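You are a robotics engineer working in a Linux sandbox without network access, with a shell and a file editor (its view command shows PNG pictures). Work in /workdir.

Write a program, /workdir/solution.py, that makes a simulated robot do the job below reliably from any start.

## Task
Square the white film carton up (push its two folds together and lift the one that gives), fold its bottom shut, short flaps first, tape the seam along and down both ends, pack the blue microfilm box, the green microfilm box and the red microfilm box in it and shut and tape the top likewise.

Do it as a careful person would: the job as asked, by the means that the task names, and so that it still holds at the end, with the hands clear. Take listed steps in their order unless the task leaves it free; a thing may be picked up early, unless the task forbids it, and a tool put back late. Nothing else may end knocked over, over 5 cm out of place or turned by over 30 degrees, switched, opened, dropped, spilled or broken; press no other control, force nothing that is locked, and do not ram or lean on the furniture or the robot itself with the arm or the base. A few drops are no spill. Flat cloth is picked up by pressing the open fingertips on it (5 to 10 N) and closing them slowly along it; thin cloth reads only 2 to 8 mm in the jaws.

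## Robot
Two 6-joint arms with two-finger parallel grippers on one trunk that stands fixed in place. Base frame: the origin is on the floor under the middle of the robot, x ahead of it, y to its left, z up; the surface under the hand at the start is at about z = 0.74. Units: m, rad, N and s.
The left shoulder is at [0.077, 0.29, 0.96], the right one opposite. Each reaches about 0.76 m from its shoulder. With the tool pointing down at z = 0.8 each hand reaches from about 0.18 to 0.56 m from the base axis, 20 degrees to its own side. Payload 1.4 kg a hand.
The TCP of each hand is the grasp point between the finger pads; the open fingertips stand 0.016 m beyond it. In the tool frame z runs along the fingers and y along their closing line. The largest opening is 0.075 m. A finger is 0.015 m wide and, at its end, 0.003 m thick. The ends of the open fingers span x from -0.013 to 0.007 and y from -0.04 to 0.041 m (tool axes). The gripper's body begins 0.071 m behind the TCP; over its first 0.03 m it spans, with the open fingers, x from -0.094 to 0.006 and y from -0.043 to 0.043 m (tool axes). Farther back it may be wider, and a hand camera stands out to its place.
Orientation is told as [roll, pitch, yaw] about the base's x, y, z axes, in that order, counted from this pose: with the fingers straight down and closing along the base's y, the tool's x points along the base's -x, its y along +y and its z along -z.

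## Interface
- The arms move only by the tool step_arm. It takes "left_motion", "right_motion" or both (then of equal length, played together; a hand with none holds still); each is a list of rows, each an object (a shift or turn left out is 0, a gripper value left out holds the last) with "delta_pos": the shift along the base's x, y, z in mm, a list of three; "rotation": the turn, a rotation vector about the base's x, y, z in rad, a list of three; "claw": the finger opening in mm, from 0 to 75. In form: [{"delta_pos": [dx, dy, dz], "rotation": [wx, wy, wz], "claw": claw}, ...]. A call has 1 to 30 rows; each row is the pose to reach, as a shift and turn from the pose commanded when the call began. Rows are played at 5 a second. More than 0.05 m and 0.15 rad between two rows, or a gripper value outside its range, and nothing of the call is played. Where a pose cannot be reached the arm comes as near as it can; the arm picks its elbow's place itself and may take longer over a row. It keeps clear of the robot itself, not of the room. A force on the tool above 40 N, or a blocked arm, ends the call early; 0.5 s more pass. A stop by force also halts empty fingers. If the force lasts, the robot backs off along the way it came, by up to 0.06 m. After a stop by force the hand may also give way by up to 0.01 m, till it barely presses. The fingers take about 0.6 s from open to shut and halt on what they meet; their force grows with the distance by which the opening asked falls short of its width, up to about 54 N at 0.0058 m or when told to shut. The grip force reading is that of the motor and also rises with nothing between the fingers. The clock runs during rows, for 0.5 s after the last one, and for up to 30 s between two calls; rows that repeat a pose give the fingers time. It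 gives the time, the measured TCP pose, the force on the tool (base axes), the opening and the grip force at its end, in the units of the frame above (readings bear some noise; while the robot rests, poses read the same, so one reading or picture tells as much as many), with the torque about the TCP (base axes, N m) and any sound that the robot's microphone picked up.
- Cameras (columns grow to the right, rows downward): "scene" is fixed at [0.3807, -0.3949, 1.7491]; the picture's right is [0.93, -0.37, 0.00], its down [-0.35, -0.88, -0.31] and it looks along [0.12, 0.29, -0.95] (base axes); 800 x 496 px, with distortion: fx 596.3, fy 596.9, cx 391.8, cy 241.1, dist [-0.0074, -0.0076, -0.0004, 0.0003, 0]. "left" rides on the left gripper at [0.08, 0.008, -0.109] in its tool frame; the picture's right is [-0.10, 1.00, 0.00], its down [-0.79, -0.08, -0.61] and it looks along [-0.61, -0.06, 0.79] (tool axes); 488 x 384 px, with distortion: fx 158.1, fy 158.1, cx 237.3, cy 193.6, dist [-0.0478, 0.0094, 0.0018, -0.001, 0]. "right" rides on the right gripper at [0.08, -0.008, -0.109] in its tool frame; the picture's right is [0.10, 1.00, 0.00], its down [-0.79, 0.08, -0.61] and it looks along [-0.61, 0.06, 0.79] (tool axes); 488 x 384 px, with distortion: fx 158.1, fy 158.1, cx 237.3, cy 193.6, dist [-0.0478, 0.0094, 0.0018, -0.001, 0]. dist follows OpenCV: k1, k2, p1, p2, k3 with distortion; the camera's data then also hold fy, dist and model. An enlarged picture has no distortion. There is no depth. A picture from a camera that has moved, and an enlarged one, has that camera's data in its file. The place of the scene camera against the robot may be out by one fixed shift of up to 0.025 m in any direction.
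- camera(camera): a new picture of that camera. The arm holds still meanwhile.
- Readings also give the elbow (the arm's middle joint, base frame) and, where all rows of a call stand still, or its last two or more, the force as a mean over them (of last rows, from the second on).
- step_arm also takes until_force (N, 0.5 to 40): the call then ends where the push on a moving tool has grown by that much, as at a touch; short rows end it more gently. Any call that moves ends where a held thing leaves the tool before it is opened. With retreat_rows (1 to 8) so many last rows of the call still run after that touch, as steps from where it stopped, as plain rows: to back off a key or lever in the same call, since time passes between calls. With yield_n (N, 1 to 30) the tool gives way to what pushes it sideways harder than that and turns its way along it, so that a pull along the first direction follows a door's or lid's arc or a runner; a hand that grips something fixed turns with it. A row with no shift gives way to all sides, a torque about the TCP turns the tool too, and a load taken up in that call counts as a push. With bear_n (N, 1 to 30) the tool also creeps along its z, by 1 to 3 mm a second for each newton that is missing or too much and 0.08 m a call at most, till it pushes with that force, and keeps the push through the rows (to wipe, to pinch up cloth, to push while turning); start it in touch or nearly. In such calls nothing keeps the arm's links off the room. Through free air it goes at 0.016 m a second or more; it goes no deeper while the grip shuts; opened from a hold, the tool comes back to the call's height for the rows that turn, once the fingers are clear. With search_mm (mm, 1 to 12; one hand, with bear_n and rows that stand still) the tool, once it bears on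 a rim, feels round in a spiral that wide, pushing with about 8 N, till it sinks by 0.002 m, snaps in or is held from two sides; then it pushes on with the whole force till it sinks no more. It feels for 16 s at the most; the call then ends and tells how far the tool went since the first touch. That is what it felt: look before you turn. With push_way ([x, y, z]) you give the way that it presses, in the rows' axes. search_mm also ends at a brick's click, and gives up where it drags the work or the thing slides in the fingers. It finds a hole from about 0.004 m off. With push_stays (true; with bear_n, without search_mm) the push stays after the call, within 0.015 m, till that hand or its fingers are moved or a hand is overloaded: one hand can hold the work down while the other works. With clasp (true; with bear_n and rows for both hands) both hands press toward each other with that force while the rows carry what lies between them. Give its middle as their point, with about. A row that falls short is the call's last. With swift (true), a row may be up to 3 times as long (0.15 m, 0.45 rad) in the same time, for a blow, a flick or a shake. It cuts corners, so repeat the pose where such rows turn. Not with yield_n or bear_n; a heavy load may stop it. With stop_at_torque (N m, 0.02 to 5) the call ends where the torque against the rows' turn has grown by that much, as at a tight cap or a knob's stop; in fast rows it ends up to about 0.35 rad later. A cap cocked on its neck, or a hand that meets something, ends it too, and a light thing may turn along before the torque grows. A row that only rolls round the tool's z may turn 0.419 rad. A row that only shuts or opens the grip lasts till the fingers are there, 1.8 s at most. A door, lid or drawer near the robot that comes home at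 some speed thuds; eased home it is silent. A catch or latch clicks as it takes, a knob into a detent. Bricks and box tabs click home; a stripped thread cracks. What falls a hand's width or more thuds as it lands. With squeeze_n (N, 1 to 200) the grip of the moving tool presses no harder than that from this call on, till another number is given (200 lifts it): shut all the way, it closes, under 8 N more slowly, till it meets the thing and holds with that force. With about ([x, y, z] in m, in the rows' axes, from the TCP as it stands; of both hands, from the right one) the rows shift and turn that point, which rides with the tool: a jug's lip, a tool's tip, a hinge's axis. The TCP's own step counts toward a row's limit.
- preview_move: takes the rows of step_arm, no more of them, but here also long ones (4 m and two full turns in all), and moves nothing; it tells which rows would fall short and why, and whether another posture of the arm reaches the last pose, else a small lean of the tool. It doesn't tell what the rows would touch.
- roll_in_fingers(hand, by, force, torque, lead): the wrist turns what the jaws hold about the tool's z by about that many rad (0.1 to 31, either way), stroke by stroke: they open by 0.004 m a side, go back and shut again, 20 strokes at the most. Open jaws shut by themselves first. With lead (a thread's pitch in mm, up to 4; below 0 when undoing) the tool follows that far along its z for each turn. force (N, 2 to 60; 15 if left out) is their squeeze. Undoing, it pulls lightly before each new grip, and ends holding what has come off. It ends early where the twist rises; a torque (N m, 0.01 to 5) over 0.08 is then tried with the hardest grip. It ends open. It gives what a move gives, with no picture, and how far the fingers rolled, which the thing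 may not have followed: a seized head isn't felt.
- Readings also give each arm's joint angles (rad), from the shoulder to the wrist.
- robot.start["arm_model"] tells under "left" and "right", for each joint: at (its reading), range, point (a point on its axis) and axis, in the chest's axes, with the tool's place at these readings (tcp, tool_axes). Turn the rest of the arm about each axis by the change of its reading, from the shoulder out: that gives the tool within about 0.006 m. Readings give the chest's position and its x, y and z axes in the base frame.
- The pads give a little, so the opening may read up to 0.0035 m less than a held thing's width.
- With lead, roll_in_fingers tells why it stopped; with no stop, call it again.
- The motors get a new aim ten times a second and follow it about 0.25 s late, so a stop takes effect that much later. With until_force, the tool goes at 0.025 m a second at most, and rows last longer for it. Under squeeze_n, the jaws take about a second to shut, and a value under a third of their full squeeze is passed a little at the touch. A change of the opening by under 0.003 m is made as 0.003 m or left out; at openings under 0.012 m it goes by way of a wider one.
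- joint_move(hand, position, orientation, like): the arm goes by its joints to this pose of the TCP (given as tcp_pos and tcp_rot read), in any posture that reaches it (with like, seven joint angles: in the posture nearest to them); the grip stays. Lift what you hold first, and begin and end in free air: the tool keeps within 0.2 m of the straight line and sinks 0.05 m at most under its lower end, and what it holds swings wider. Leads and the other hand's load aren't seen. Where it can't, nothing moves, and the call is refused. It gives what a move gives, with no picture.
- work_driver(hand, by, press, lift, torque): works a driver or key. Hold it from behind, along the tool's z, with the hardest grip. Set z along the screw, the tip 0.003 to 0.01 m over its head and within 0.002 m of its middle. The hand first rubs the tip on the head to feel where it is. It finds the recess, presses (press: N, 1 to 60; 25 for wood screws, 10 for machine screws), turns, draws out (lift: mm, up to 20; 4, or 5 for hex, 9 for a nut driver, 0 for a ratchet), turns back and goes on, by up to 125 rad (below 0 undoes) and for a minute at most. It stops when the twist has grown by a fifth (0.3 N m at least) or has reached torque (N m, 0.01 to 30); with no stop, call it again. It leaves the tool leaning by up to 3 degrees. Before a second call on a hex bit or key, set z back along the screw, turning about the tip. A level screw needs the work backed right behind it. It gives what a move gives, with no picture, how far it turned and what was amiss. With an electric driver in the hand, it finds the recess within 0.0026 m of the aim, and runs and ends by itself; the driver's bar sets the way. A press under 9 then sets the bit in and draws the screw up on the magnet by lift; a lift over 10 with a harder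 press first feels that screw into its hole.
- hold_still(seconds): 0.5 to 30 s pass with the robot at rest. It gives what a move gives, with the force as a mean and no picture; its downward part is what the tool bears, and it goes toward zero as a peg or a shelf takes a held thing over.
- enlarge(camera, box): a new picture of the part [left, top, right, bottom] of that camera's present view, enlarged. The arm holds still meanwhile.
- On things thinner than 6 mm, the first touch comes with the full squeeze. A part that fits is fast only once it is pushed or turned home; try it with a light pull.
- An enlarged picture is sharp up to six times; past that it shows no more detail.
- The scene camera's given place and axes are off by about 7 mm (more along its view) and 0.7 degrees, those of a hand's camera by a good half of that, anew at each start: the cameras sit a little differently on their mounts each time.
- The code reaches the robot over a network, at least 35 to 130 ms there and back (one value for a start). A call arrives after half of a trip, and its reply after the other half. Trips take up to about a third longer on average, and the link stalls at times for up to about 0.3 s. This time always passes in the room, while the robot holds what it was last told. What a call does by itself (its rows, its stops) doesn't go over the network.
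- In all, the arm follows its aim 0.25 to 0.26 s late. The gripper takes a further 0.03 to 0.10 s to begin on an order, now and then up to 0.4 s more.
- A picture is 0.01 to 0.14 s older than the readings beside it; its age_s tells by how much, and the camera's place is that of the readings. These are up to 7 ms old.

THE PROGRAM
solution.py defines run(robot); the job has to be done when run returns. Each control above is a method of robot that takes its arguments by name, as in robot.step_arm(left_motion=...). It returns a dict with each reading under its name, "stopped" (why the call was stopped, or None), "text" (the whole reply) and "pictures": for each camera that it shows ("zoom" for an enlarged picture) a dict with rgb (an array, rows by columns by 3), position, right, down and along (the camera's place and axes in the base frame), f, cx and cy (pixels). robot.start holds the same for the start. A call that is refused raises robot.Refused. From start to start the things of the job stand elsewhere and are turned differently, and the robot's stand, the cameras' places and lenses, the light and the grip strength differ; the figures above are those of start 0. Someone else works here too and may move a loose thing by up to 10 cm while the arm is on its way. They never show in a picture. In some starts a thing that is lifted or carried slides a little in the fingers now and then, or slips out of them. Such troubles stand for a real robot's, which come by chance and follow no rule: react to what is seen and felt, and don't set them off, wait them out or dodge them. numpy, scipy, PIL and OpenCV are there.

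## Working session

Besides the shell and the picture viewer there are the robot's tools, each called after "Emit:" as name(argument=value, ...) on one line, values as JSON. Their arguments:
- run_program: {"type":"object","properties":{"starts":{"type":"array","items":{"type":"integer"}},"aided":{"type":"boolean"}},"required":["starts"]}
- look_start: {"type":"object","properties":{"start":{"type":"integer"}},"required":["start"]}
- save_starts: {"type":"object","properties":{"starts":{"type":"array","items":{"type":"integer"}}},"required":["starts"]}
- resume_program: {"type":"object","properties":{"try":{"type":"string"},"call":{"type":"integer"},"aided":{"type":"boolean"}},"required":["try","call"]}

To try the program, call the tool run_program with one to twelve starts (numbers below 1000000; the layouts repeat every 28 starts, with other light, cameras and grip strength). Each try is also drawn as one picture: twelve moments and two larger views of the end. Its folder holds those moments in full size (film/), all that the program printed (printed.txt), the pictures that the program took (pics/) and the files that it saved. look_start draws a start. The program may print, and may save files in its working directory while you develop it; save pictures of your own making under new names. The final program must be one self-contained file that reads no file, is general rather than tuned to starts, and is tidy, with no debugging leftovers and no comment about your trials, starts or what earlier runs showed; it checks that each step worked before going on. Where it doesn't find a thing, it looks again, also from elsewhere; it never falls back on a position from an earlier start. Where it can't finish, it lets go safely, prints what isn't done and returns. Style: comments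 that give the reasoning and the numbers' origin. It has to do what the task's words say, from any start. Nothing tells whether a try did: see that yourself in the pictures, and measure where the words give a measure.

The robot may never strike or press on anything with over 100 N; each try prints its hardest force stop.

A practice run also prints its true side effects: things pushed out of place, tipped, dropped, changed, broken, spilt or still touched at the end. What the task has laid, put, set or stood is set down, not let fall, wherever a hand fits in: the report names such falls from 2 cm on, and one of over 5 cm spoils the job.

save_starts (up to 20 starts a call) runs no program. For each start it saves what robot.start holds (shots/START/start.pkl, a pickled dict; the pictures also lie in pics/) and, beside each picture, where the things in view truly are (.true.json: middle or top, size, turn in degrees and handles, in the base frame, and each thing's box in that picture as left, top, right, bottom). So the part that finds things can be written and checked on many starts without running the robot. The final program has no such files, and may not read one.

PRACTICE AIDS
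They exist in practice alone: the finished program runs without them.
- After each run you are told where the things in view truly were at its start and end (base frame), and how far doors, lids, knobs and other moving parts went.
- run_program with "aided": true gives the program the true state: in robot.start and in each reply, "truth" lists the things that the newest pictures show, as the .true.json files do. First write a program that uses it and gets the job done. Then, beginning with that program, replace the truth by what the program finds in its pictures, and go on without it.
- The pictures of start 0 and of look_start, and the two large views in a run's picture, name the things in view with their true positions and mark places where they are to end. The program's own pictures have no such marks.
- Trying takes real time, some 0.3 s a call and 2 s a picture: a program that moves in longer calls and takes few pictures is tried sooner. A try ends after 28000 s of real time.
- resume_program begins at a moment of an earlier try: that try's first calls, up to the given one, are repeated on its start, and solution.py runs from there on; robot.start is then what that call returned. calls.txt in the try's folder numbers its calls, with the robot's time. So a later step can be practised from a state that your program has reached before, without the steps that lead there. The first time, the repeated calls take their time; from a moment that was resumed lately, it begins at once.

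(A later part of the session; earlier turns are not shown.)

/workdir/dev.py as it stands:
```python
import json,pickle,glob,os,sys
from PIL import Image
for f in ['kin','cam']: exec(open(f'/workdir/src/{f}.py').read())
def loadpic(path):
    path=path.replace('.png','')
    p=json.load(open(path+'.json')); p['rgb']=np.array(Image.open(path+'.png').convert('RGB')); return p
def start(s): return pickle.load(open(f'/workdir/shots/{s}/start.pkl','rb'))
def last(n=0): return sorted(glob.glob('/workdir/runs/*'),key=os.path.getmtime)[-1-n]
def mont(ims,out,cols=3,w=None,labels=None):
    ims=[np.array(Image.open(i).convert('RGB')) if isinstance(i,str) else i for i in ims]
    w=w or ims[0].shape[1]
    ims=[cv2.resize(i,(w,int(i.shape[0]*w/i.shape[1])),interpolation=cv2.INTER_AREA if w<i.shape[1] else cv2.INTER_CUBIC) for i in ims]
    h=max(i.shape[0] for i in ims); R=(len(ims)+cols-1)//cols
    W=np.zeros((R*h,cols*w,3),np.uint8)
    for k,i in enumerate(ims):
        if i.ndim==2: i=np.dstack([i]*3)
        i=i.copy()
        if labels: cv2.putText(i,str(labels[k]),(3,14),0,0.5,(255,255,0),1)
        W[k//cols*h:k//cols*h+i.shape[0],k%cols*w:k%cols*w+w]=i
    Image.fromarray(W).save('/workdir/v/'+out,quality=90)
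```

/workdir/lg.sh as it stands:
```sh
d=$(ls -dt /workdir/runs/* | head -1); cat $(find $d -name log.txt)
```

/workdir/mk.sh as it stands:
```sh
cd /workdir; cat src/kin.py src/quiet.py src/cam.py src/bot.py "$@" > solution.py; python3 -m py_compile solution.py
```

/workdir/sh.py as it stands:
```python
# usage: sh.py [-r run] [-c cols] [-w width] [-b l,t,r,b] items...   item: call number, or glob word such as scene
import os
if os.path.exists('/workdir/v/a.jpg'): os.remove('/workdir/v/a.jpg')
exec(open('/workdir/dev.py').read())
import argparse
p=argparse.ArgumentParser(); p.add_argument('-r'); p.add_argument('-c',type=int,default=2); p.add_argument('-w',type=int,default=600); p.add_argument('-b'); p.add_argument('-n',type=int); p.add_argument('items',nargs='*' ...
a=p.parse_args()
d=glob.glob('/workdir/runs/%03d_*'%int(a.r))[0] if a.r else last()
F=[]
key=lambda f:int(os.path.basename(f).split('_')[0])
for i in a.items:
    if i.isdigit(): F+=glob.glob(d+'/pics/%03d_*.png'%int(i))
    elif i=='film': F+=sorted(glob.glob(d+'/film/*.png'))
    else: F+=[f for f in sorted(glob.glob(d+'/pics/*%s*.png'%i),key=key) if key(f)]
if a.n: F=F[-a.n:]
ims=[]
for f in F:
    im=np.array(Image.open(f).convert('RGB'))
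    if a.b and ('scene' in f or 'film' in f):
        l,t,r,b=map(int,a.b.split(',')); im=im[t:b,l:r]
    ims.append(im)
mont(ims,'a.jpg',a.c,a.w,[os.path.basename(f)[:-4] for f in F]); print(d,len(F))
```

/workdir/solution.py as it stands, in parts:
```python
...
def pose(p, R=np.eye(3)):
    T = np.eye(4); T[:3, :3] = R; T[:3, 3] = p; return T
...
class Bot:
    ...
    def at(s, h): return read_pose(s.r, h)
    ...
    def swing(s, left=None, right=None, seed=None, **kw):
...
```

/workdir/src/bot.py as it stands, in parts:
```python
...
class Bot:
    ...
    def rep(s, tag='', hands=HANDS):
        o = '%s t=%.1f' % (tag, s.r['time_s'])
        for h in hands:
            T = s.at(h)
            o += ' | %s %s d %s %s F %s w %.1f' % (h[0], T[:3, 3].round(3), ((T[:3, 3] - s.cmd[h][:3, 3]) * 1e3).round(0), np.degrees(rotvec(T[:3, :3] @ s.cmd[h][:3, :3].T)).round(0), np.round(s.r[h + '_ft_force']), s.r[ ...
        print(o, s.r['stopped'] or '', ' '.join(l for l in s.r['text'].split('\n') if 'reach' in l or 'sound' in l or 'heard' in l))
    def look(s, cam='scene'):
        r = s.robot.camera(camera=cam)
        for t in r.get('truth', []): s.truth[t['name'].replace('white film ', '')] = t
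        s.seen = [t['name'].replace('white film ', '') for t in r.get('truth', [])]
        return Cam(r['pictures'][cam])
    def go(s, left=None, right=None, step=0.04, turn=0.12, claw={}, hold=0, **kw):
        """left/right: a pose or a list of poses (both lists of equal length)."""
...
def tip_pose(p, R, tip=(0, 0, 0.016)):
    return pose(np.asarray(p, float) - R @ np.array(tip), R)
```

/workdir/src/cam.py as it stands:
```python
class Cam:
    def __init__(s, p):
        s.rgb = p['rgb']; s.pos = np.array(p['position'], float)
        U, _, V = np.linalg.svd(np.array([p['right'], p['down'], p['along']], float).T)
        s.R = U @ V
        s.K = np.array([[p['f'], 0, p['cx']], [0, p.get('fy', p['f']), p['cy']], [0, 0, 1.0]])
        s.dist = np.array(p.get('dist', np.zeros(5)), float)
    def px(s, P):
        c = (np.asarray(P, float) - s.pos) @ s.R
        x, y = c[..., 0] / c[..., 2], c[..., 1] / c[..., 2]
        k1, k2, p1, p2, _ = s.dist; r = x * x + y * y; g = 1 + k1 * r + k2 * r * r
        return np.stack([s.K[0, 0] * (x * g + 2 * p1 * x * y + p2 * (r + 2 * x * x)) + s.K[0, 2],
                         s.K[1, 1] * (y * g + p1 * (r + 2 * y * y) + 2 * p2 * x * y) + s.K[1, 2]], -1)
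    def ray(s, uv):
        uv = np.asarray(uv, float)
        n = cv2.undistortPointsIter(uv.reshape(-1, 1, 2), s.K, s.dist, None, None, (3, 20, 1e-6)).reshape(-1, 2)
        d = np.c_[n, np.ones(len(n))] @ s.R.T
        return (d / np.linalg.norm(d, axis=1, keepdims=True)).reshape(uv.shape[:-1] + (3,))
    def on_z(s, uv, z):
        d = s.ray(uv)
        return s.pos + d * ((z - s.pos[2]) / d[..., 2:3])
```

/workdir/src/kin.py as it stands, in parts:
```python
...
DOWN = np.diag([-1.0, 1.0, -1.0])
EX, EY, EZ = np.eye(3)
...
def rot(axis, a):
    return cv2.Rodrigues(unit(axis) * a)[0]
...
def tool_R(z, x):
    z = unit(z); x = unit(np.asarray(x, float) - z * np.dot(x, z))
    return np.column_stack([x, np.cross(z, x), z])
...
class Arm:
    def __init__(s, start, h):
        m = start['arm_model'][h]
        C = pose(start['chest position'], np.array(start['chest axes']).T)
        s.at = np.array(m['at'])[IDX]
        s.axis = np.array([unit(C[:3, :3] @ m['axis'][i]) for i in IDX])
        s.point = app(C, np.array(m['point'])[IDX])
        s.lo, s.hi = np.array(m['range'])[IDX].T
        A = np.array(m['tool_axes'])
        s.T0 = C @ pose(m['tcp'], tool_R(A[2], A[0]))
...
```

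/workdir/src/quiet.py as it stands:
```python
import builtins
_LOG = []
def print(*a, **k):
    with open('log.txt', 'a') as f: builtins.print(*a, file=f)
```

```bash
cd /workdir; sh lg.sh | tail -18 | cut -c1-200
```

```text
 t=6.9 | l [ 0.322 -0.135  0.766] d [-1. -0.  0.] [ 0.  0. -0.] F [-2.  8.  3.] w 0.0 | r [ 0.485 -0.425  0.784] d [-1. -0.  0.] [-0.  0. -0.] F [-1.  1.  2.] w 0.0  
 t=8.9 | l [ 0.35  -0.134  0.767] d [-1.  1.  1.] [-0.  0.  0.] F [-3.  6. -0.] w 0.0 | r [ 0.485 -0.425  0.784] d [-1. -0.  0.] [-0.  0. -0.] F [-1.  1.  1.] w 0.0  
 ton [0.494, -0.116, 0.742] y-91 t0 frbo=-0.0 lebo=-0.0 gun [0.474, -0.551, 0.769] y10 t0 bawa=178.0 babo=0.0 lewa=2.0 bato=0.0 frto=0.0 leto=0.0
 t=11.0 | l [ 0.354 -0.134  0.763] d [ 1.  1. 12.] [ 1. -1. -0.] F [-4. -2. 13.] w 0.0 | r [ 0.485 -0.425  0.758] d [-0. -1.  1.] [-0.  0. -0.] F [ 3. -2.  1.] w 0.0  
 ton [0.499, -0.117, 0.742] y-91 t0 frbo=-0.0 lebo=0.0 gun [0.474, -0.551, 0.769] y10 t0 bawa=178.0 babo=0.0 lewa=2.0 bato=0.0 frto=0.0 leto=0.0
 t=13.5 | l [ 0.355 -0.133  0.763] d [ 2.  2. 12.] [ 1. -2.  0.] F [-4.  1. 12.] w 0.0 | r [ 0.49  -0.407  0.756] d [  4. -12.  -1.] [-3. -1.  0.] F [ 5. -5. -1.] w 0.0  
 ton [0.501, -0.114, 0.742] y-90 t0 frbo=-0.0 lebo=0.0 bawa=178.0 gun [0.474, -0.551, 0.769] y10 t0 babo=0.0 lewa=2.0 bato=0.0 frto=0.0 leto=0.0
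10 t=15.4 | l [ 0.356 -0.133  0.763] d [ 3.  2. 12.] [ 1. -2.  0.] F [-3.  0. 12.] w 0.0 | r [ 0.491 -0.404  0.78 ] d [  6. -11.  -3.] [-3. -1. -0.] F [ 4. -3. -3.] w 0.0  
 ton [0.501, -0.113, 0.742] y-90 t0 frbo=-0.0 lebo=0.0 bawa=170.1 gun [0.474, -0.551, 0.769] y10 t0 babo=0.0 lewa=9.9 bato=0.0 frto=0.0 leto=0.0
30 t=17.4 | l [ 0.357 -0.132  0.763] d [ 4.  3. 12.] [ 1. -2.  0.] F [-3.  1. 11.] w 0.0 | r [ 0.492 -0.39   0.828] d [  7. -13.  -4.] [-4. -2.  0.] F [ 4. -5. -2.] w 0.0  
 ton [0.502, -0.11, 0.747] y-90 t2 frbo=0.4 lebo=0.0 bawa=154.9 babo=0.0 gun [0.474, -0.551, 0.769] y10 t0 lewa=25.1 bato=0.0 frto=0.0 leto=0.0
60 t=19.4 | l [ 0.358 -0.131  0.763] d [ 5.  4. 12.] [ 2. -2.  0.] F [-2.  1. 12.] w 0.0 | r [ 0.494 -0.334  0.884] d [  9. -12.  -3.] [-3. -2. -0.] F [ 5. -6.  1.] w 0.0  
 ton [0.503, -0.107, 0.742] y-89 t0 frbo=-0.0 riwa=53.9 lebo=0.0 ribo=-0.0 bawa=126.1 rito=-0.0 babo=0.0 bato=0.0 lewa=53.9 gun [0.474, -0.551, 0.769] y10 t0 frto=0.0
90 t=21.3 | l [ 0.358 -0.131  0.763] d [ 5.  4. 12.] [ 2. -2.  0.] F [-3.  0. 11.] w 0.0 | r [ 0.487 -0.252  0.903] d [ 2. -4. -3.] [-2. -1. -0.] F [ 2. -3.  2.] w 0.0  
 ton [0.503, -0.107, 0.742] y-89 t0 frbo=-0.0 riwa=86.0 ribo=-0.0 bawa=94.0 rito=-0.0 babo=0.0 lebo=0.0 bato=0.0 lewa=86.0 frto=0.0 leto=0.0
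off t=24.2 | l [ 0.358 -0.131  0.763] d [ 5.  4. 12.] [ 2. -2.  0.] F [-3.  2. 11.] w 0.0 | r [ 0.485 -0.347  0.905] d [-0.  0. -0.] [-0.  0. -0.] F [-4.  2. -0.] w 0.0  
 ton [0.503, -0.107, 0.742] y-89 t0 frbo=-0.0 lebo=0.0 bawa=155.8 riwa=24.2 babo=0.0 ribo=-0.0 lewa=24.2 bato=0.0 rito=-0.0 gun [0.474, -0.551, 0.769] y10 t0 frto=0.0
 ton [0.503, -0.107, 0.742] y-89 t0 frbo=-0.0 lebo=0.0 bawa=155.8 riwa=24.2 babo=0.0 ribo=-0.0 lewa=24.2 bato=0.0 rito=-0.0 gun [0.474, -0.551, 0.769] y10 t0 frto=0.0
```

```bash
cd /workdir; cat runs/012_start6/calls.txt | tr '\n' ';'; cat > e6.py <<'EOF'
def run(robot):
    b=Bot(robot,START6)
    u=np.array([0,-1.,0]); v=np.array([1.,0,0])
    def W(tag):
        b.look(); T=b.truth
        a=[T[n]['now'] for n in ('carton left wall','carton right wall') if n in b.seen]
        print(tag,a,T['carton']['centre'],T['carton']['yaw'],T['carton']['tilt'],b.r['time_s'])
    RL=rot(EZ,-0.5)@rot(EY,-0.8)@tool_R(-EZ,-u)
    TL=lambda p: tip_pose(p,RL,(0,0,0.016))
    def RR(t): return rot(v,t)@rot(EY,-0.4)@DOWN
    TR=lambda p,t: tip_pose(p,RR(t),(0,0.003,0.016))
    # deeper pin, then drag right
    T=b.cmd['left'].copy(); T[2,3]+=0.02; b.go(left=T)
    b.go(left=TL([0.385,-0.03,0.77])); b.go(left=TL([0.385,-0.03,0.738]),step=0.01); b.rep(); W('pin')
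    T=b.cmd['right'].copy(); T[1,3]-=0.14
    b.go(left=TL([0.385,-0.17,0.738]),right=T,step=0.01); b.rep(); W('dragged')
    c=np.array(b.truth['carton']['centre']); hinge=c+u*0.12+EZ*0.002
    def arc(d,r=0.155):
        a=np.radians(d); return TR(hinge+r*(u*np.cos(a)+EZ*np.sin(a))+0.004*(u*np.sin(a)-EZ*np.cos(a)),np.interp(d,[0,50,90,170],[1,0.9,0.7,0.4]))
    def sweep(a0,a1): b.go(right=[arc(d) for d in np.linspace(a0,a1,int(abs(a1-a0)/8)+2)[1:]])
    def off(d):
        sweep(d,70); T=b.cmd['right'].copy(); T[:3,3]+=u*0.11-EZ*0.0; b.go(right=T,step=0.015); W('  off'); b.go(right=arc(70),step=0.015)
    b.go(right=arc(88)); b.r=robot.hold_still(seconds=20); W('held 20 s'); off(88)
    for d in (110,130,150,168):
        sweep(70,d); b.rep('',['right']); W('bent'); off(d)
EOF
python3 - <<'EOF'
import pickle
d=pickle.load(open('/workdir/shots/6/start.pkl','rb'))
open('/workdir/src/s6.py','w').write('START6='+repr({k:d[k] for k in ('arm_model','chest position','chest axes')})+'\n')
EOF
sh mk.sh src/s6.py e6.py
```

```text
1 4.2 s step_arm;2 5.8 s step_arm;3 6.9 s step_arm;4 8.9 s step_arm;5 9.0 s camera;6 11.0 s step_arm;7 11.1 s camera;8 11.3 s enlarge;9 13.5 s step_arm;10 13.6 s camera;11 15.4 s step_arm;12 15.6 s camera;13 17.4 s step_arm;14 17.5 s camera;15 19.4 s step_arm;16 19.5 s camera;17 21.3 s step_arm;18 21.4 s camera;19 21.5 s camera;20 24.2 s step_arm;21 24.3 s camera;22 29.9 s hold_still;23 30.0 s camera;
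```

```bash
cd /workdir; sed -i "s/T\[2,3\]+=0.02; b.go(left=T)/T[2,3]+=0.03; b.go(left=T); b.cmd['left']=b.at('left')/" e6.py; sh mk.sh src/s6.py e6.py
```

```text
(no output)
```

Emit:
resume_program(try="012_start6", call=17, aided=true)

```text
start 6: the program ran to its end; ended at 97 s after 37 calls; force stops 0; side effects: film carton front bottom is still touched; picture: runs/013_start6/film.png
truly, at the start (base frame, m): white film carton middle [0.49, -0.115, 0.742], turned -90.0 degrees; blue microfilm box middle [0.371, 0.161, 0.789], turned 64.0 degrees; white film carton inside top [0.438, -0.115, 0.828], turned -90.0 degrees; green microfilm box middle [0.546, 0.168, 0.789], turned 91.0 degrees; red microfilm box middle [0.665, 0.073, 0.789], turned 20.0 degrees; white film carton left bottom flap middle [0.393, -0.08, 0.749], turned to 0.0 degrees (shut 90.0, open 0.0); white film carton front bottom flap middle [0.389, -0.115, 0.742], turned to 0.0 degrees (shut 90.0, open 0.0); white film carton back bottom flap middle [0.389, -0.285, 0.752], turned to 0.0 degrees (shut 90.0, open 0.0); white film carton left wall middle [0.49, -0.08, 0.749], turned to 2.0 degrees (shut 90.0, open 0.0); white film carton back wall middle [0.49, -0.285, 0.752], turned to 178.0 degrees (shut 90.0, open 0.0); white film carton left top flap middle [0.587, -0.08, 0.749], turned to 0.0 degrees (shut 90.0, open 0.0); white film carton front top flap middle [0.591, -0.115, 0.742], turned to 0.0 degrees (shut 90.0, open 0.0)
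truly, at the end (base frame, m): white film carton middle [0.519, -0.052, 0.742], turned -90.0 degrees; blue microfilm box middle [0.371, 0.161, 0.789], turned 64.0 degrees; white film carton inside top [0.467, -0.053, 0.829], turned -90.0 degrees; green microfilm box middle [0.546, 0.168, 0.789], turned 91.0 degrees; red microfilm box middle [0.669, 0.096, 0.789], turned -2.0 degrees; white film carton back bottom flap middle [0.418, -0.212, 0.805], turned to 0.0 degrees (shut 90.0, open 0.0); white film carton back wall middle [0.52, -0.212, 0.805], turned to 159.7 degrees (shut 90.0, open 0.0); white film carton front bottom flap middle [0.418, -0.053, 0.742], turned to -0.0 degrees (shut 90.0, open 0.0); white film carton back top flap middle [0.621, -0.211, 0.805], turned to 0.0 degrees (shut 90.0, open 0.0); white film carton left bottom flap middle [0.421, -0.012, 0.775], turned to 0.0 degrees (shut 90.0, open 0.0); white film carton left wall middle [0.519, -0.011, 0.775], turned to 20.3 degrees (shut 90.0, open 0.0); white film carton front top flap middle [0.62, -0.052, 0.742], turned to 0.0 degrees (shut 90.0, open 0.0); white film carton left top flap middle [0.616, -0.011, 0.774], turned to 1.0 degrees (shut 90.0, open 0.0); red tape gun middle [0.474, -0.551, 0.769], turned 10.0 degrees; leaflet middle [0.899, -0.08, 0.873], turned -90.0 degrees
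truly, parts that move: white film carton left bottom flap turns from 90 (shut) to 0 (open) degrees: 0 at the start, 0 to 0.1 on the way, 0 at the end; white film carton front bottom flap turns from 90 (shut) to 0 (open) degrees: 0 at the start, 0 to 0.4 on the way, -0 at the end; white film carton back bottom flap turns from 90 (shut) to 0 (open) degrees: 0 at the start, 0 to 0 on the way, 0 at the end; white film carton left wall turns from 90 (shut) to 0 (open) degrees: 2 at the start, 2 to 85.9 on the way, 20.3 at the end; white film carton back wall turns from 90 (shut) to 0 (open) degrees: 178 at the start, 94.1 to 178 on the way, 159.7 at the end; white film carton left top flap turns from 90 (shut) to 0 (open) degrees: 0 at the start, 0 to 1.7 on the way, 1 at the end; white film carton front top flap turns from 90 (shut) to 0 (open) degrees: 0 at the start, 0 to 0 on the way, 0 at the end; white film carton back top flap turns from 90 (shut) to 0 (open) degrees: 0 at the start, 0 to 0 on the way, 0 at the end
```

```bash
cd /workdir; sh lg.sh | cut -c1-200
```

```text
 t=25.3 | l [ 0.378 -0.029  0.757] d [ 3. -4.  8.] [-1. -1.  0.] F [-1.  2.  5.] w 0.0 | r [ 0.486 -0.25   0.903] d [-1.  2. -0.] [ 1.  0. -0.] F [ 2. -1. -1.] w 0.0  
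pin [61.0, 61.0] [0.519, -0.037, 0.742] -93.0 0 25.3
 t=28.8 | l [ 0.382 -0.166  0.76 ] d [ 7. -2. 11.] [-1. -2.  1.] F [-1.  6.  5.] w 0.0 | r [ 0.484 -0.388  0.905] d [-3.  4.  2.] [ 1.  1. -0.] F [-5.  3.  0.] w 0.0  
dragged [21.7] [0.519, -0.052, 0.742] -90.0 0 28.8
held 20 s [21.7] [0.519, -0.052, 0.742] -90.0 0 51.6
  off [21.7] [0.519, -0.052, 0.742] -90.0 0 55.2
 t=59.5 | r [ 0.511 -0.128  0.905] d [-2.  6.  4.] [2. 0. 0.] F [-7. -1. -0.] w 0.0  
bent [21.7] [0.519, -0.052, 0.742] -90.0 0 59.5
  off [21.7] [0.519, -0.052, 0.742] -90.0 0 63.7
 t=68.2 | r [ 0.51  -0.081  0.881] d [-3.  5.  4.] [2. 0. 0.] F [-0. -1.  2.] w 0.0  
bent [21.7] [0.519, -0.052, 0.742] -90.0 0 68.2
  off [21.7] [0.519, -0.052, 0.742] -90.0 0 72.8
 t=78.0 | r [ 0.51  -0.045  0.839] d [-2.  4.  3.] [2. 1. 1.] F [-8. -4.  1.] w 0.0  
bent [21.7] [0.519, -0.052, 0.742] -90.0 0 78.0
  off [21.7] [0.519, -0.052, 0.742] -90.0 0 83.3
 t=88.8 | r [ 0.51  -0.026  0.796] d [-2.  4.  4.] [2. 1. 0.] F [-3. -2.  3.] w 0.0  
bent [20.3] [0.519, -0.052, 0.742] -90.0 0 88.8
  off [20.3] [0.519, -0.052, 0.742] -90.0 0 94.4
```

```bash
cd /workdir; python3 - <<'EOF'
s=open('/workdir/e6.py').read()
a=s.index("    # deeper pin"); e=s.index("    c=np.array(b.truth")
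s=s[:a]+"""    T=b.cmd['right'].copy(); T[1,3]-=0.10; T[0,3]-=0.03
    L=b.cmd['left'].copy(); L[1,3]-=0.10; L[0,3]-=0.025; L[2,3]+=0.002
    b.go(left=L,right=T,step=0.01); b.rep(); W('dragged')
"""+s[e:]
open('/workdir/e6.py','w').write(s)
EOF
sh mk.sh src/s6.py e6.py
```

```text
(no output)
```

Emit:
resume_program(try="012_start6", call=17, aided=true)

```text
start 6: the program ran to its end; ended at 90 s after 33 calls; force stops 0; side effects: none; picture: runs/014_start6/film.png
truly, at the start (base frame, m): white film carton middle [0.49, -0.115, 0.742], turned -90.0 degrees; blue microfilm box middle [0.371, 0.161, 0.789], turned 64.0 degrees; white film carton inside top [0.438, -0.115, 0.828], turned -90.0 degrees; green microfilm box middle [0.546, 0.168, 0.789], turned 91.0 degrees; red microfilm box middle [0.665, 0.073, 0.789], turned 20.0 degrees; white film carton left bottom flap middle [0.393, -0.08, 0.749], turned to 0.0 degrees (shut 90.0, open 0.0); white film carton front bottom flap middle [0.389, -0.115, 0.742], turned to 0.0 degrees (shut 90.0, open 0.0); white film carton back bottom flap middle [0.389, -0.285, 0.752], turned to 0.0 degrees (shut 90.0, open 0.0); white film carton left wall middle [0.49, -0.08, 0.749], turned to 2.0 degrees (shut 90.0, open 0.0); white film carton back wall middle [0.49, -0.285, 0.752], turned to 178.0 degrees (shut 90.0, open 0.0); white film carton left top flap middle [0.587, -0.08, 0.749], turned to 0.0 degrees (shut 90.0, open 0.0); white film carton front top flap middle [0.591, -0.115, 0.742], turned to 0.0 degrees (shut 90.0, open 0.0)
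truly, at the end (base frame, m): white film carton middle [0.542, -0.002, 0.742], turned -95.0 degrees; blue microfilm box middle [0.371, 0.161, 0.789], turned 64.0 degrees; white film carton inside top [0.49, 0.002, 0.828], turned -95.0 degrees; green microfilm box middle [0.546, 0.17, 0.789], turned 91.0 degrees; red microfilm box middle [0.679, 0.126, 0.789], turned -6.0 degrees; white film carton back bottom flap middle [0.428, -0.159, 0.783], turned to 0.0 degrees (shut 90.0, open 0.0); white film carton right bottom flap middle [0.429, -0.197, 0.761], turned to -0.1 degrees (shut 90.0, open 0.0); white film carton back wall middle [0.529, -0.167, 0.784], turned to 167.1 degrees (shut 90.0, open 0.0); white film carton right wall middle [0.526, -0.204, 0.761], turned to 12.9 degrees (shut 90.0, open 0.0); white film carton right top flap middle [0.623, -0.212, 0.761], turned to -0.1 degrees (shut 90.0, open 0.0); white film carton front bottom flap middle [0.441, 0.006, 0.742], turned to 0.0 degrees (shut 90.0, open 0.0); white film carton back top flap middle [0.63, -0.175, 0.783], turned to 0.0 degrees (shut 90.0, open 0.0); white film carton left bottom flap middle [0.448, 0.044, 0.765], turned to 0.0 degrees (shut 90.0, open 0.0); white film carton left wall middle [0.545, 0.036, 0.765], turned to 12.9 degrees (shut 90.0, open 0.0); red tape gun middle [0.474, -0.551, 0.769], turned 10.0 degrees; white film carton front top flap middle [0.643, -0.01, 0.742], turned to -0.0 degrees (shut 90.0, open 0.0)
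truly, parts that move: white film carton left bottom flap turns from 90 (shut) to 0 (open) degrees: 0 at the start, 0 to 0 on the way, 0 at the end; white film carton front bottom flap turns from 90 (shut) to 0 (open) degrees: 0 at the start, 0 to 0 on the way, 0 at the end; white film carton back bottom flap turns from 90 (shut) to 0 (open) degrees: 0 at the start, 0 to 0 on the way, 0 at the end; white film carton left wall turns from 90 (shut) to 0 (open) degrees: 2 at the start, 2 to 85.9 on the way, 12.9 at the end; white film carton back wall turns from 90 (shut) to 0 (open) degrees: 178 at the start, 94.1 to 178 on the way, 167.1 at the end; white film carton left top flap turns from 90 (shut) to 0 (open) degrees: 0 at the start, 0 to 1.6 on the way, 0.7 at the end; white film carton front top flap turns from 90 (shut) to 0 (open) degrees: 0 at the start, 0 to 0 on the way, -0 at the end; white film carton right wall turns from 90 (shut) to 0 (open) degrees: 85.9 at the start, 12.9 to 85.9 on the way, 12.9 at the end
```

```bash
cd /workdir; sh lg.sh | cut -c1-200
```

```text
UNREACHABLE left 3 11 [ 0.3484 -0.1674  0.7642] [ 1.1962  1.6842  0.0349  1.325   2.0829 -0.4266] 0.004461902202370029
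STOP None ["left hand out of reach, approached as far as the arm can: row 4 (row 4: the arm can't take that pose from this posture; short by 0.004 m and 0.0 rad)"]
 t=22.9 | l [ 0.349 -0.166  0.76 ] d [0. 0. 0.] [0. 0. 0.] F [0. 0. 8.] w 0.0 | r [ 0.475 -0.286  0.903] d [0. 0. 0.] [0. 0. 0.] F [-7.  2. -1.] w 0.0  left hand out of reach, approached as far as the
dragged [57.7, 57.7] [0.507, -0.074, 0.747] -91.0 3 22.9
held 20 s [53.9, 53.9] [0.542, -0.004, 0.755] -94.0 6 44.7
  off [23.3, 23.3] [0.542, -0.004, 0.742] -94.0 0 48.3
 t=52.5 | r [ 0.5   -0.154  0.909] d [-0.  2.  3.] [1. 0. 1.] F [-4.  0. -0.] w 0.0  
bent [23.3, 23.3] [0.542, -0.004, 0.742] -94.0 0 52.5
  off [23.3, 23.3] [0.542, -0.004, 0.742] -94.0 0 56.7
 t=61.3 | r [ 0.5   -0.105  0.885] d [-1.  3.  3.] [ 1. -0.  0.] F [ 5. -0.  0.] w 0.0  
bent [23.3, 23.3] [0.542, -0.004, 0.742] -94.0 0 61.3
  off [23.3, 23.3] [0.542, -0.004, 0.742] -94.0 0 65.9
 t=71.1 | r [ 0.499 -0.068  0.845] d [-1.  3.  3.] [1. 0. 1.] F [-4. -2.  1.] w 0.0  
bent [23.3, 23.3] [0.542, -0.004, 0.742] -94.0 0 71.1
  off [23.3, 23.3] [0.542, -0.004, 0.742] -94.0 0 76.6
 t=82.2 | r [ 0.5   -0.05   0.801] d [-1.  2.  3.] [1. 0. 1.] F [-2. -0.  2.] w 0.0  
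bent [12.9, 12.9] [0.542, -0.002, 0.742] -95.0 0 82.2
  off [12.9, 12.9] [0.542, -0.002, 0.742] -95.0 0 87.7
```

```bash
cd /workdir; python3 - <<'EOF'
s=open('/workdir/e6.py').read()
a=s.index("    T=b.cmd['right'].copy(); T[1,3]-=0.10"); e=s.index("    c=np.array(b.truth")
s=s[:a]+"    W('start')\n"+s[e:]
s=s.replace("(110,130,150,168)","(105,120,135,150)").replace("hold_still(seconds=20)","hold_still(seconds=10)")
open('/workdir/e6.py','w').write(s)
EOF
sh mk.sh src/s6.py e6.py
```

```text
(no output)
```

Emit:
resume_program(try="012_start6", call=17, aided=true)

```text
start 6: the program ran to its end; ended at 76 s after 32 calls; force stops 0; side effects: film carton front bottom is still touched; picture: runs/015_start6/film.png
truly, at the start (base frame, m): white film carton middle [0.49, -0.115, 0.742], turned -90.0 degrees; blue microfilm box middle [0.371, 0.161, 0.789], turned 64.0 degrees; white film carton inside top [0.438, -0.115, 0.828], turned -90.0 degrees; green microfilm box middle [0.546, 0.168, 0.789], turned 91.0 degrees; red microfilm box middle [0.665, 0.073, 0.789], turned 20.0 degrees; white film carton left bottom flap middle [0.393, -0.08, 0.749], turned to 0.0 degrees (shut 90.0, open 0.0); white film carton front bottom flap middle [0.389, -0.115, 0.742], turned to 0.0 degrees (shut 90.0, open 0.0); white film carton back bottom flap middle [0.389, -0.285, 0.752], turned to 0.0 degrees (shut 90.0, open 0.0); white film carton left wall middle [0.49, -0.08, 0.749], turned to 2.0 degrees (shut 90.0, open 0.0); white film carton back wall middle [0.49, -0.285, 0.752], turned to 178.0 degrees (shut 90.0, open 0.0); white film carton left top flap middle [0.587, -0.08, 0.749], turned to 0.0 degrees (shut 90.0, open 0.0); white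 film carton front top flap middle [0.591, -0.115, 0.742], turned to 0.0 degrees (shut 90.0, open 0.0)
truly, at the end (base frame, m): white film carton middle [0.504, -0.106, 0.742], turned -88.0 degrees; blue microfilm box middle [0.371, 0.161, 0.789], turned 64.0 degrees; white film carton inside top [0.452, -0.107, 0.829], turned -88.0 degrees; green microfilm box middle [0.546, 0.168, 0.789], turned 91.0 degrees; red microfilm box middle [0.665, 0.073, 0.789], turned 20.0 degrees; white film carton front bottom flap middle [0.403, -0.109, 0.742], turned to -0.0 degrees (shut 90.0, open 0.0); white film carton back wall middle [0.509, -0.246, 0.841], turned to 145.8 degrees (shut 90.0, open 0.0); white film carton left bottom flap middle [0.406, -0.058, 0.793], turned to 0.0 degrees (shut 90.0, open 0.0); white film carton right wall middle [0.51, -0.297, 0.79], turned to 34.2 degrees (shut 90.0, open 0.0); white film carton back bottom flap middle [0.408, -0.249, 0.841], turned to 0.0 degrees (shut 90.0, open 0.0); white film carton right bottom flap middle [0.413, -0.3, 0.79], turned to -0.0 degrees (shut 90.0, open 0.0); white film carton back top flap middle [0.61, -0.243, 0.841], turned to 0.0 degrees (shut 90.0, open 0.0); white film carton right top flap middle [0.608, -0.294, 0.79], turned to -0.0 degrees (shut 90.0, open 0.0); white film carton left wall middle [0.503, -0.055, 0.793], turned to 34.2 degrees (shut 90.0, open 0.0); white film carton front top flap middle [0.606, -0.102, 0.742], turned to 0.1 degrees (shut 90.0, open 0.0); white film carton left top flap middle [0.6, -0.052, 0.793], turned to 0.0 degrees (shut 90.0, open 0.0)
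truly, parts that move: white film carton left bottom flap turns from 90 (shut) to 0 (open) degrees: 0 at the start, 0 to 0 on the way, 0 at the end; white film carton front bottom flap turns from 90 (shut) to 0 (open) degrees: 0 at the start, -0.2 to 0 on the way, -0 at the end; white film carton back bottom flap turns from 90 (shut) to 0 (open) degrees: 0 at the start, 0 to 0 on the way, 0 at the end; white film carton left wall turns from 90 (shut) to 0 (open) degrees: 2 at the start, 2 to 86.9 on the way, 34.2 at the end; white film carton back wall turns from 90 (shut) to 0 (open) degrees: 178 at the start, 93.1 to 178 on the way, 145.8 at the end; white film carton left top flap turns from 90 (shut) to 0 (open) degrees: 0 at the start, 0 to 0 on the way, 0 at the end; white film carton front top flap turns from 90 (shut) to 0 (open) degrees: 0 at the start, 0 to 0.1 on the way, 0.1 at the end; white film carton right wall turns from 90 (shut) to 0 (open) degrees: 85.9 at the start, 34.2 to 86.9 on the way, 34.2 at the end
```

```bash
cd /workdir; sh lg.sh | cut -c1-200
```

```text
start [86.0, 86.0] [0.503, -0.107, 0.742] -89.0 0 21.3
held 20 s [86.9, 86.9] [0.504, -0.106, 0.742] -88.0 0 32.9
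  off [34.2, 34.2] [0.504, -0.106, 0.742] -88.0 0 36.5
 t=40.5 | r [ 0.495 -0.198  0.908] d [-2.  4.  3.] [2. 1. 0.] F [ 5. -1.  0.] w 0.0  
bent [34.2, 34.2] [0.504, -0.106, 0.742] -88.0 0 40.5
  off [34.2, 34.2] [0.504, -0.106, 0.742] -88.0 0 44.4
 t=48.8 | r [ 0.495 -0.159  0.895] d [-2.  5.  5.] [2. 0. 1.] F [ 2. -1.  2.] w 0.0  
bent [34.2, 34.2] [0.504, -0.106, 0.742] -88.0 0 48.8
  off [34.2, 34.2] [0.504, -0.106, 0.742] -88.0 0 53.2
 t=58.0 | r [ 0.494 -0.125  0.872] d [-2.  5.  4.] [2. 0. 0.] F [4. 0. 0.] w 0.0  
bent [34.2, 34.2] [0.504, -0.106, 0.742] -88.0 0 58.0
  off [34.2, 34.2] [0.504, -0.106, 0.742] -88.0 0 62.7
 t=67.9 | r [ 0.495 -0.1    0.84 ] d [-2.  4.  3.] [2. 1. 0.] F [ 5.  1. -0.] w 0.0  
bent [34.2, 34.2] [0.504, -0.106, 0.742] -88.0 0 67.9
  off [34.2, 34.2] [0.504, -0.106, 0.742] -88.0 0 73.1
```

```bash
cd /workdir; cat > e6.py <<'EOF'
def run(robot):
    b=Bot(robot,START6)
    u=np.array([0,-1.,0]); v=np.array([1.,0,0])
    def W(tag):
        b.look(); T=b.truth
        a=[T[n]['now'] for n in ('carton left wall','carton right wall') if n in b.seen]
        print(tag,a,T['carton']['centre'],T['carton']['yaw'],T['carton']['tilt'],b.r['time_s']); return a[0]
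    def RR(t): return rot(v,t)@rot(EY,-0.4)@DOWN
    TR=lambda p,t: tip_pose(p,RR(t),(0,0.003,0.016))
    W('start')
    c=np.array(b.truth['carton']['centre']); hinge=c+u*0.12+EZ*0.002
    def arc(d,r=0.155,o=0.004):
        a=np.radians(d); return TR(hinge+r*(u*np.cos(a)+EZ*np.sin(a))+o*(u*np.sin(a)-EZ*np.cos(a)),np.interp(d,[0,50,90,170],[0.5,0.7,0.7,0.4]))
    def sweep(a0,a1,dd=8): b.go(right=[arc(d,np.interp(d,[20,60],[0.163,0.155])) for d in np.linspace(a0,a1,int(abs(a1-a0)/dd)+2)[1:]])
    cur=86
    for d,t in ((88,0),(88,3),(88,25),(110,0),(110,10),(130,0),(130,10),(145,10)):
        sweep(cur,d)
        if t: b.r=robot.hold_still(seconds=t)
        a=W('bent %d %d'%(d,t)); 
        sweep(d,70,5)
        b.go(right=[arc(x,0.155+(70-x)*0.0007) for x in np.linspace(70,20,12)[1:]])
        cur=W('    off')
        b.go(right=arc(cur-3,0.195)); b.go(right=arc(cur-3,0.163),step=0.01); cur-=3
EOF
sh mk.sh src/s6.py e6.py
```

```text
(no output)
```

Emit:
resume_program(try="012_start6", call=17, aided=true)

```text
start 6: the program ran to its end; ended at 166 s after 62 calls; force stops 0; side effects: none; picture: runs/016_start6/film.png
truly, at the start (base frame, m): white film carton middle [0.49, -0.115, 0.742], turned -90.0 degrees; blue microfilm box middle [0.371, 0.161, 0.789], turned 64.0 degrees; white film carton inside top [0.438, -0.115, 0.828], turned -90.0 degrees; green microfilm box middle [0.546, 0.168, 0.789], turned 91.0 degrees; red microfilm box middle [0.665, 0.073, 0.789], turned 20.0 degrees; white film carton left bottom flap middle [0.393, -0.08, 0.749], turned to 0.0 degrees (shut 90.0, open 0.0); white film carton front bottom flap middle [0.389, -0.115, 0.742], turned to 0.0 degrees (shut 90.0, open 0.0); white film carton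 back bottom flap middle [0.389, -0.285, 0.752], turned to 0.0 degrees (shut 90.0, open 0.0); white film carton left wall middle [0.49, -0.08, 0.749], turned to 2.0 degrees (shut 90.0, open 0.0); white film carton back wall middle [0.49, -0.285, 0.752], turned to 178.0 degrees (shut 90.0, open 0.0); white film carton left top flap middle [0.587, -0.08, 0.749], turned to 0.0 degrees (shut 90.0, open 0.0); white film carton front top flap middle [0.591, -0.115, 0.742], turned to 0.0 degrees (shut 90.0, open 0.0)
truly, at the end (base frame, m): white film carton middle [0.516, -0.081, 0.742], turned -85.0 degrees; blue microfilm box middle [0.371, 0.173, 0.789], turned 64.0 degrees; white film carton inside top [0.464, -0.085, 0.828], turned -85.0 degrees; green microfilm box middle [0.545, 0.192, 0.789], turned 94.0 degrees; red microfilm box middle [0.662, 0.168, 0.76], turned -5.0 degrees; white film carton front bottom flap middle [0.415, -0.09, 0.742], turned to 0.0 degrees (shut 90.0, open 0.0); white film carton right wall middle [0.527, -0.197, 0.829], turned to 93.3 degrees (shut 90.0, open 0.0); white film carton right bottom flap middle [0.43, -0.206, 0.828], turned to -0.0 degrees (shut 90.0, open 0.0); white film carton right top flap middle [0.624, -0.188, 0.828], turned to -0.0 degrees (shut 90.0, open 0.0); white film carton back wall middle [0.515, -0.071, 0.915], turned to 86.7 degrees (shut 90.0, open 0.0); white film carton back bottom flap middle [0.414, -0.08, 0.916], turned to -0.7 degrees (shut 90.0, open 0.0); white film carton left bottom flap middle [0.408, 0.036, 0.828], turned to 1.3 degrees (shut 90.0, open 0.0); white film carton back top flap middle [0.616, -0.061, 0.916], turned to -1.2 degrees (shut 90.0, open 0.0); white film carton left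 wall middle [0.505, 0.046, 0.828], turned to 93.3 degrees (shut 90.0, open 0.0); white film carton front top flap middle [0.617, -0.071, 0.742], turned to 0.1 degrees (shut 90.0, open 0.0); white film carton left top flap middle [0.602, 0.054, 0.828], turned to 1.2 degrees (shut 90.0, open 0.0)
truly, parts that move: white film carton left bottom flap turns from 90 (shut) to 0 (open) degrees: 0 at the start, 0 to 3 on the way, 1.3 at the end; white film carton front bottom flap turns from 90 (shut) to 0 (open) degrees: 0 at the start, -0.2 to 0 on the way, 0 at the end; white film carton back bottom flap turns from 90 (shut) to 0 (open) degrees: 0 at the start, -0.7 to 0 on the way, -0.7 at the end; white film carton left wall turns from 90 (shut) to 0 (open) degrees: 2 at the start, 2 to 135 on the way, 93.3 at the end; white film carton back wall turns from 90 (shut) to 0 (open) degrees: 178 at the start, 45 to 178 on the way, 86.7 at the end; white film carton left top flap turns from 90 (shut) to 0 (open) degrees: 0 at the start, 0 to 2.4 on the way, 1.2 at the end; white film carton front top flap turns from 90 (shut) to 0 (open) degrees: 0 at the start, 0 to 0.1 on the way, 0.1 at the end; white film carton right wall turns from 90 (shut) to 0 (open) degrees: 85.9 at the start, 26.9 to 135 on the way, 93.3 at the end
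```

```bash
cd /workdir; sh lg.sh | cut -c1-200
```

```text
start [86.0, 86.0] [0.503, -0.107, 0.742] -89.0 0 21.3
bent 88 0 [87.1, 87.1] [0.504, -0.105, 0.742] -88.0 0 22.2
    off [26.9, 26.9] [0.504, -0.105, 0.742] -88.0 0 26.6
bent 88 3 [87.3, 87.3] [0.505, -0.105, 0.742] -88.0 0 35.2
    off [33.3, 33.3] [0.505, -0.105, 0.742] -88.0 0 39.7
bent 88 25 [87.4, 87.4] [0.505, -0.105, 0.742] -88.0 0 69.9
    off [35.2, 35.2] [0.505, -0.105, 0.742] -88.0 0 74.3
bent 110 0 [109.1, 109.1] [0.505, -0.105, 0.742] -88.0 0 79.5
    off [42.8, 42.8] [0.505, -0.105, 0.742] -88.0 0 84.9
bent 110 10 [109.2, 109.2] [0.505, -0.105, 0.742] -88.0 0 100.5
    off [54.6, 54.6] [0.505, -0.105, 0.742] -88.0 0 105.9
bent 130 0 [129.1, 129.1] [0.505, -0.105, 0.742] -88.0 0 111.4
    off [67.1, 67.1] [0.505, -0.105, 0.742] -88.0 0 117.6
bent 130 10 [129.3, 129.3] [0.505, -0.105, 0.742] -88.0 0 133.6
    off [82.6, 82.6] [0.505, -0.105, 0.742] -88.0 0 139.7
bent 145 10 [135.0, 135.0] [0.517, -0.08, 0.742] -84.0 0 155.9
    off [93.3, 93.3] [0.516, -0.081, 0.742] -85.0 0 162.7
```

```bash
cd /workdir
cat > e7.py <<'EOF'
def run(robot):
    b=Bot(robot,START6)
    T=b.cmd['left'].copy(); T[2,3]+=0.04; T[0,3]-=0.02; b.go(left=T); b.cmd['left']=b.at('left'); b.cmd['right']=b.at('right')
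    b.look(); t=b.truth['carton']; y=np.radians(t['yaw']); c=np.array(t['centre']); c[2]=0.74
    u=np.array([np.cos(y),np.sin(y),0]); v=np.cross(EZ,u)
    P=lambda a,bb,z: c+u*a+v*bb+EZ*z
    def F(tag):
        b.look(); b2=b.seen; b.look('right'); o=tag
        for n in sorted(set(b2+b.seen)):
            t=b.truth[n]
            if 'bottom' in n or n=='carton left wall': o+=' %s=%.1f'%(n.split()[1][:2]+n.split()[2][0],t['now'])
        print(o,b.truth['carton']['centre'],b.truth['carton']['yaw'],b.r['time_s'])
    RL=tool_R([0.45,-0.45,-0.77],[-1,0.6,0])
    b.go(left=pose([0.29,0.0,0.85],b.cmd['left'][:3,:3])); b.swing(left=pose([0.3,0.1,1.0],RL))
    b.swing(left=tip_pose(P(-0.04,0.0,0.22),RL),claw={'left':50}); b.go(left=tip_pose(P(-0.04,0.0,0.168),RL),step=0.01); b.rep(); F('pin')
    RR=tool_R(v*0.6-u*0.45-EZ*0.6,-EZ)
    def arc(d,r=0.065):
        a=np.radians(d); return tip_pose(P(0.12-r*np.sin(a)+0.008*np.cos(a),-0.0545-r*np.cos(a)-0.008*np.sin(a),0.07),tool_R(-u*np.interp(d,[0,90,140],[0.7,0.15,0.0])+v*np.interp(d,[0,90,140],[0.1,0.7,0.8])-EZ*0.65,-EZ-v))
    b.go(right=pose([0.45,-0.35,0.88],b.cmd['right'][:3,:3])); b.swing(right=arc(-30)); b.rep()
    cur=-30
    def sweep(d):
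        nonlocal cur
        b.go(right=[arc(x) for x in np.linspace(cur,d,int(abs(d-cur)/10)+2)[1:]]); cur=d
    for d,t in ((45,10),(90,0),(90,15),(115,15),(135,3),(135,15)):
        sweep(d)
        if t: b.r=robot.hold_still(seconds=t)
        F('bent %d %d'%(d,t)); sweep(d-75); F('   off')
    b.r=robot.hold_still(seconds=30); F('30 s later')
EOF
sh mk.sh src/s6.py e7.py; tail -3 runs/016_start6/calls.txt
```

```text
77 162.8 s camera
78 164.7 s step_arm
79 166.2 s step_arm
```

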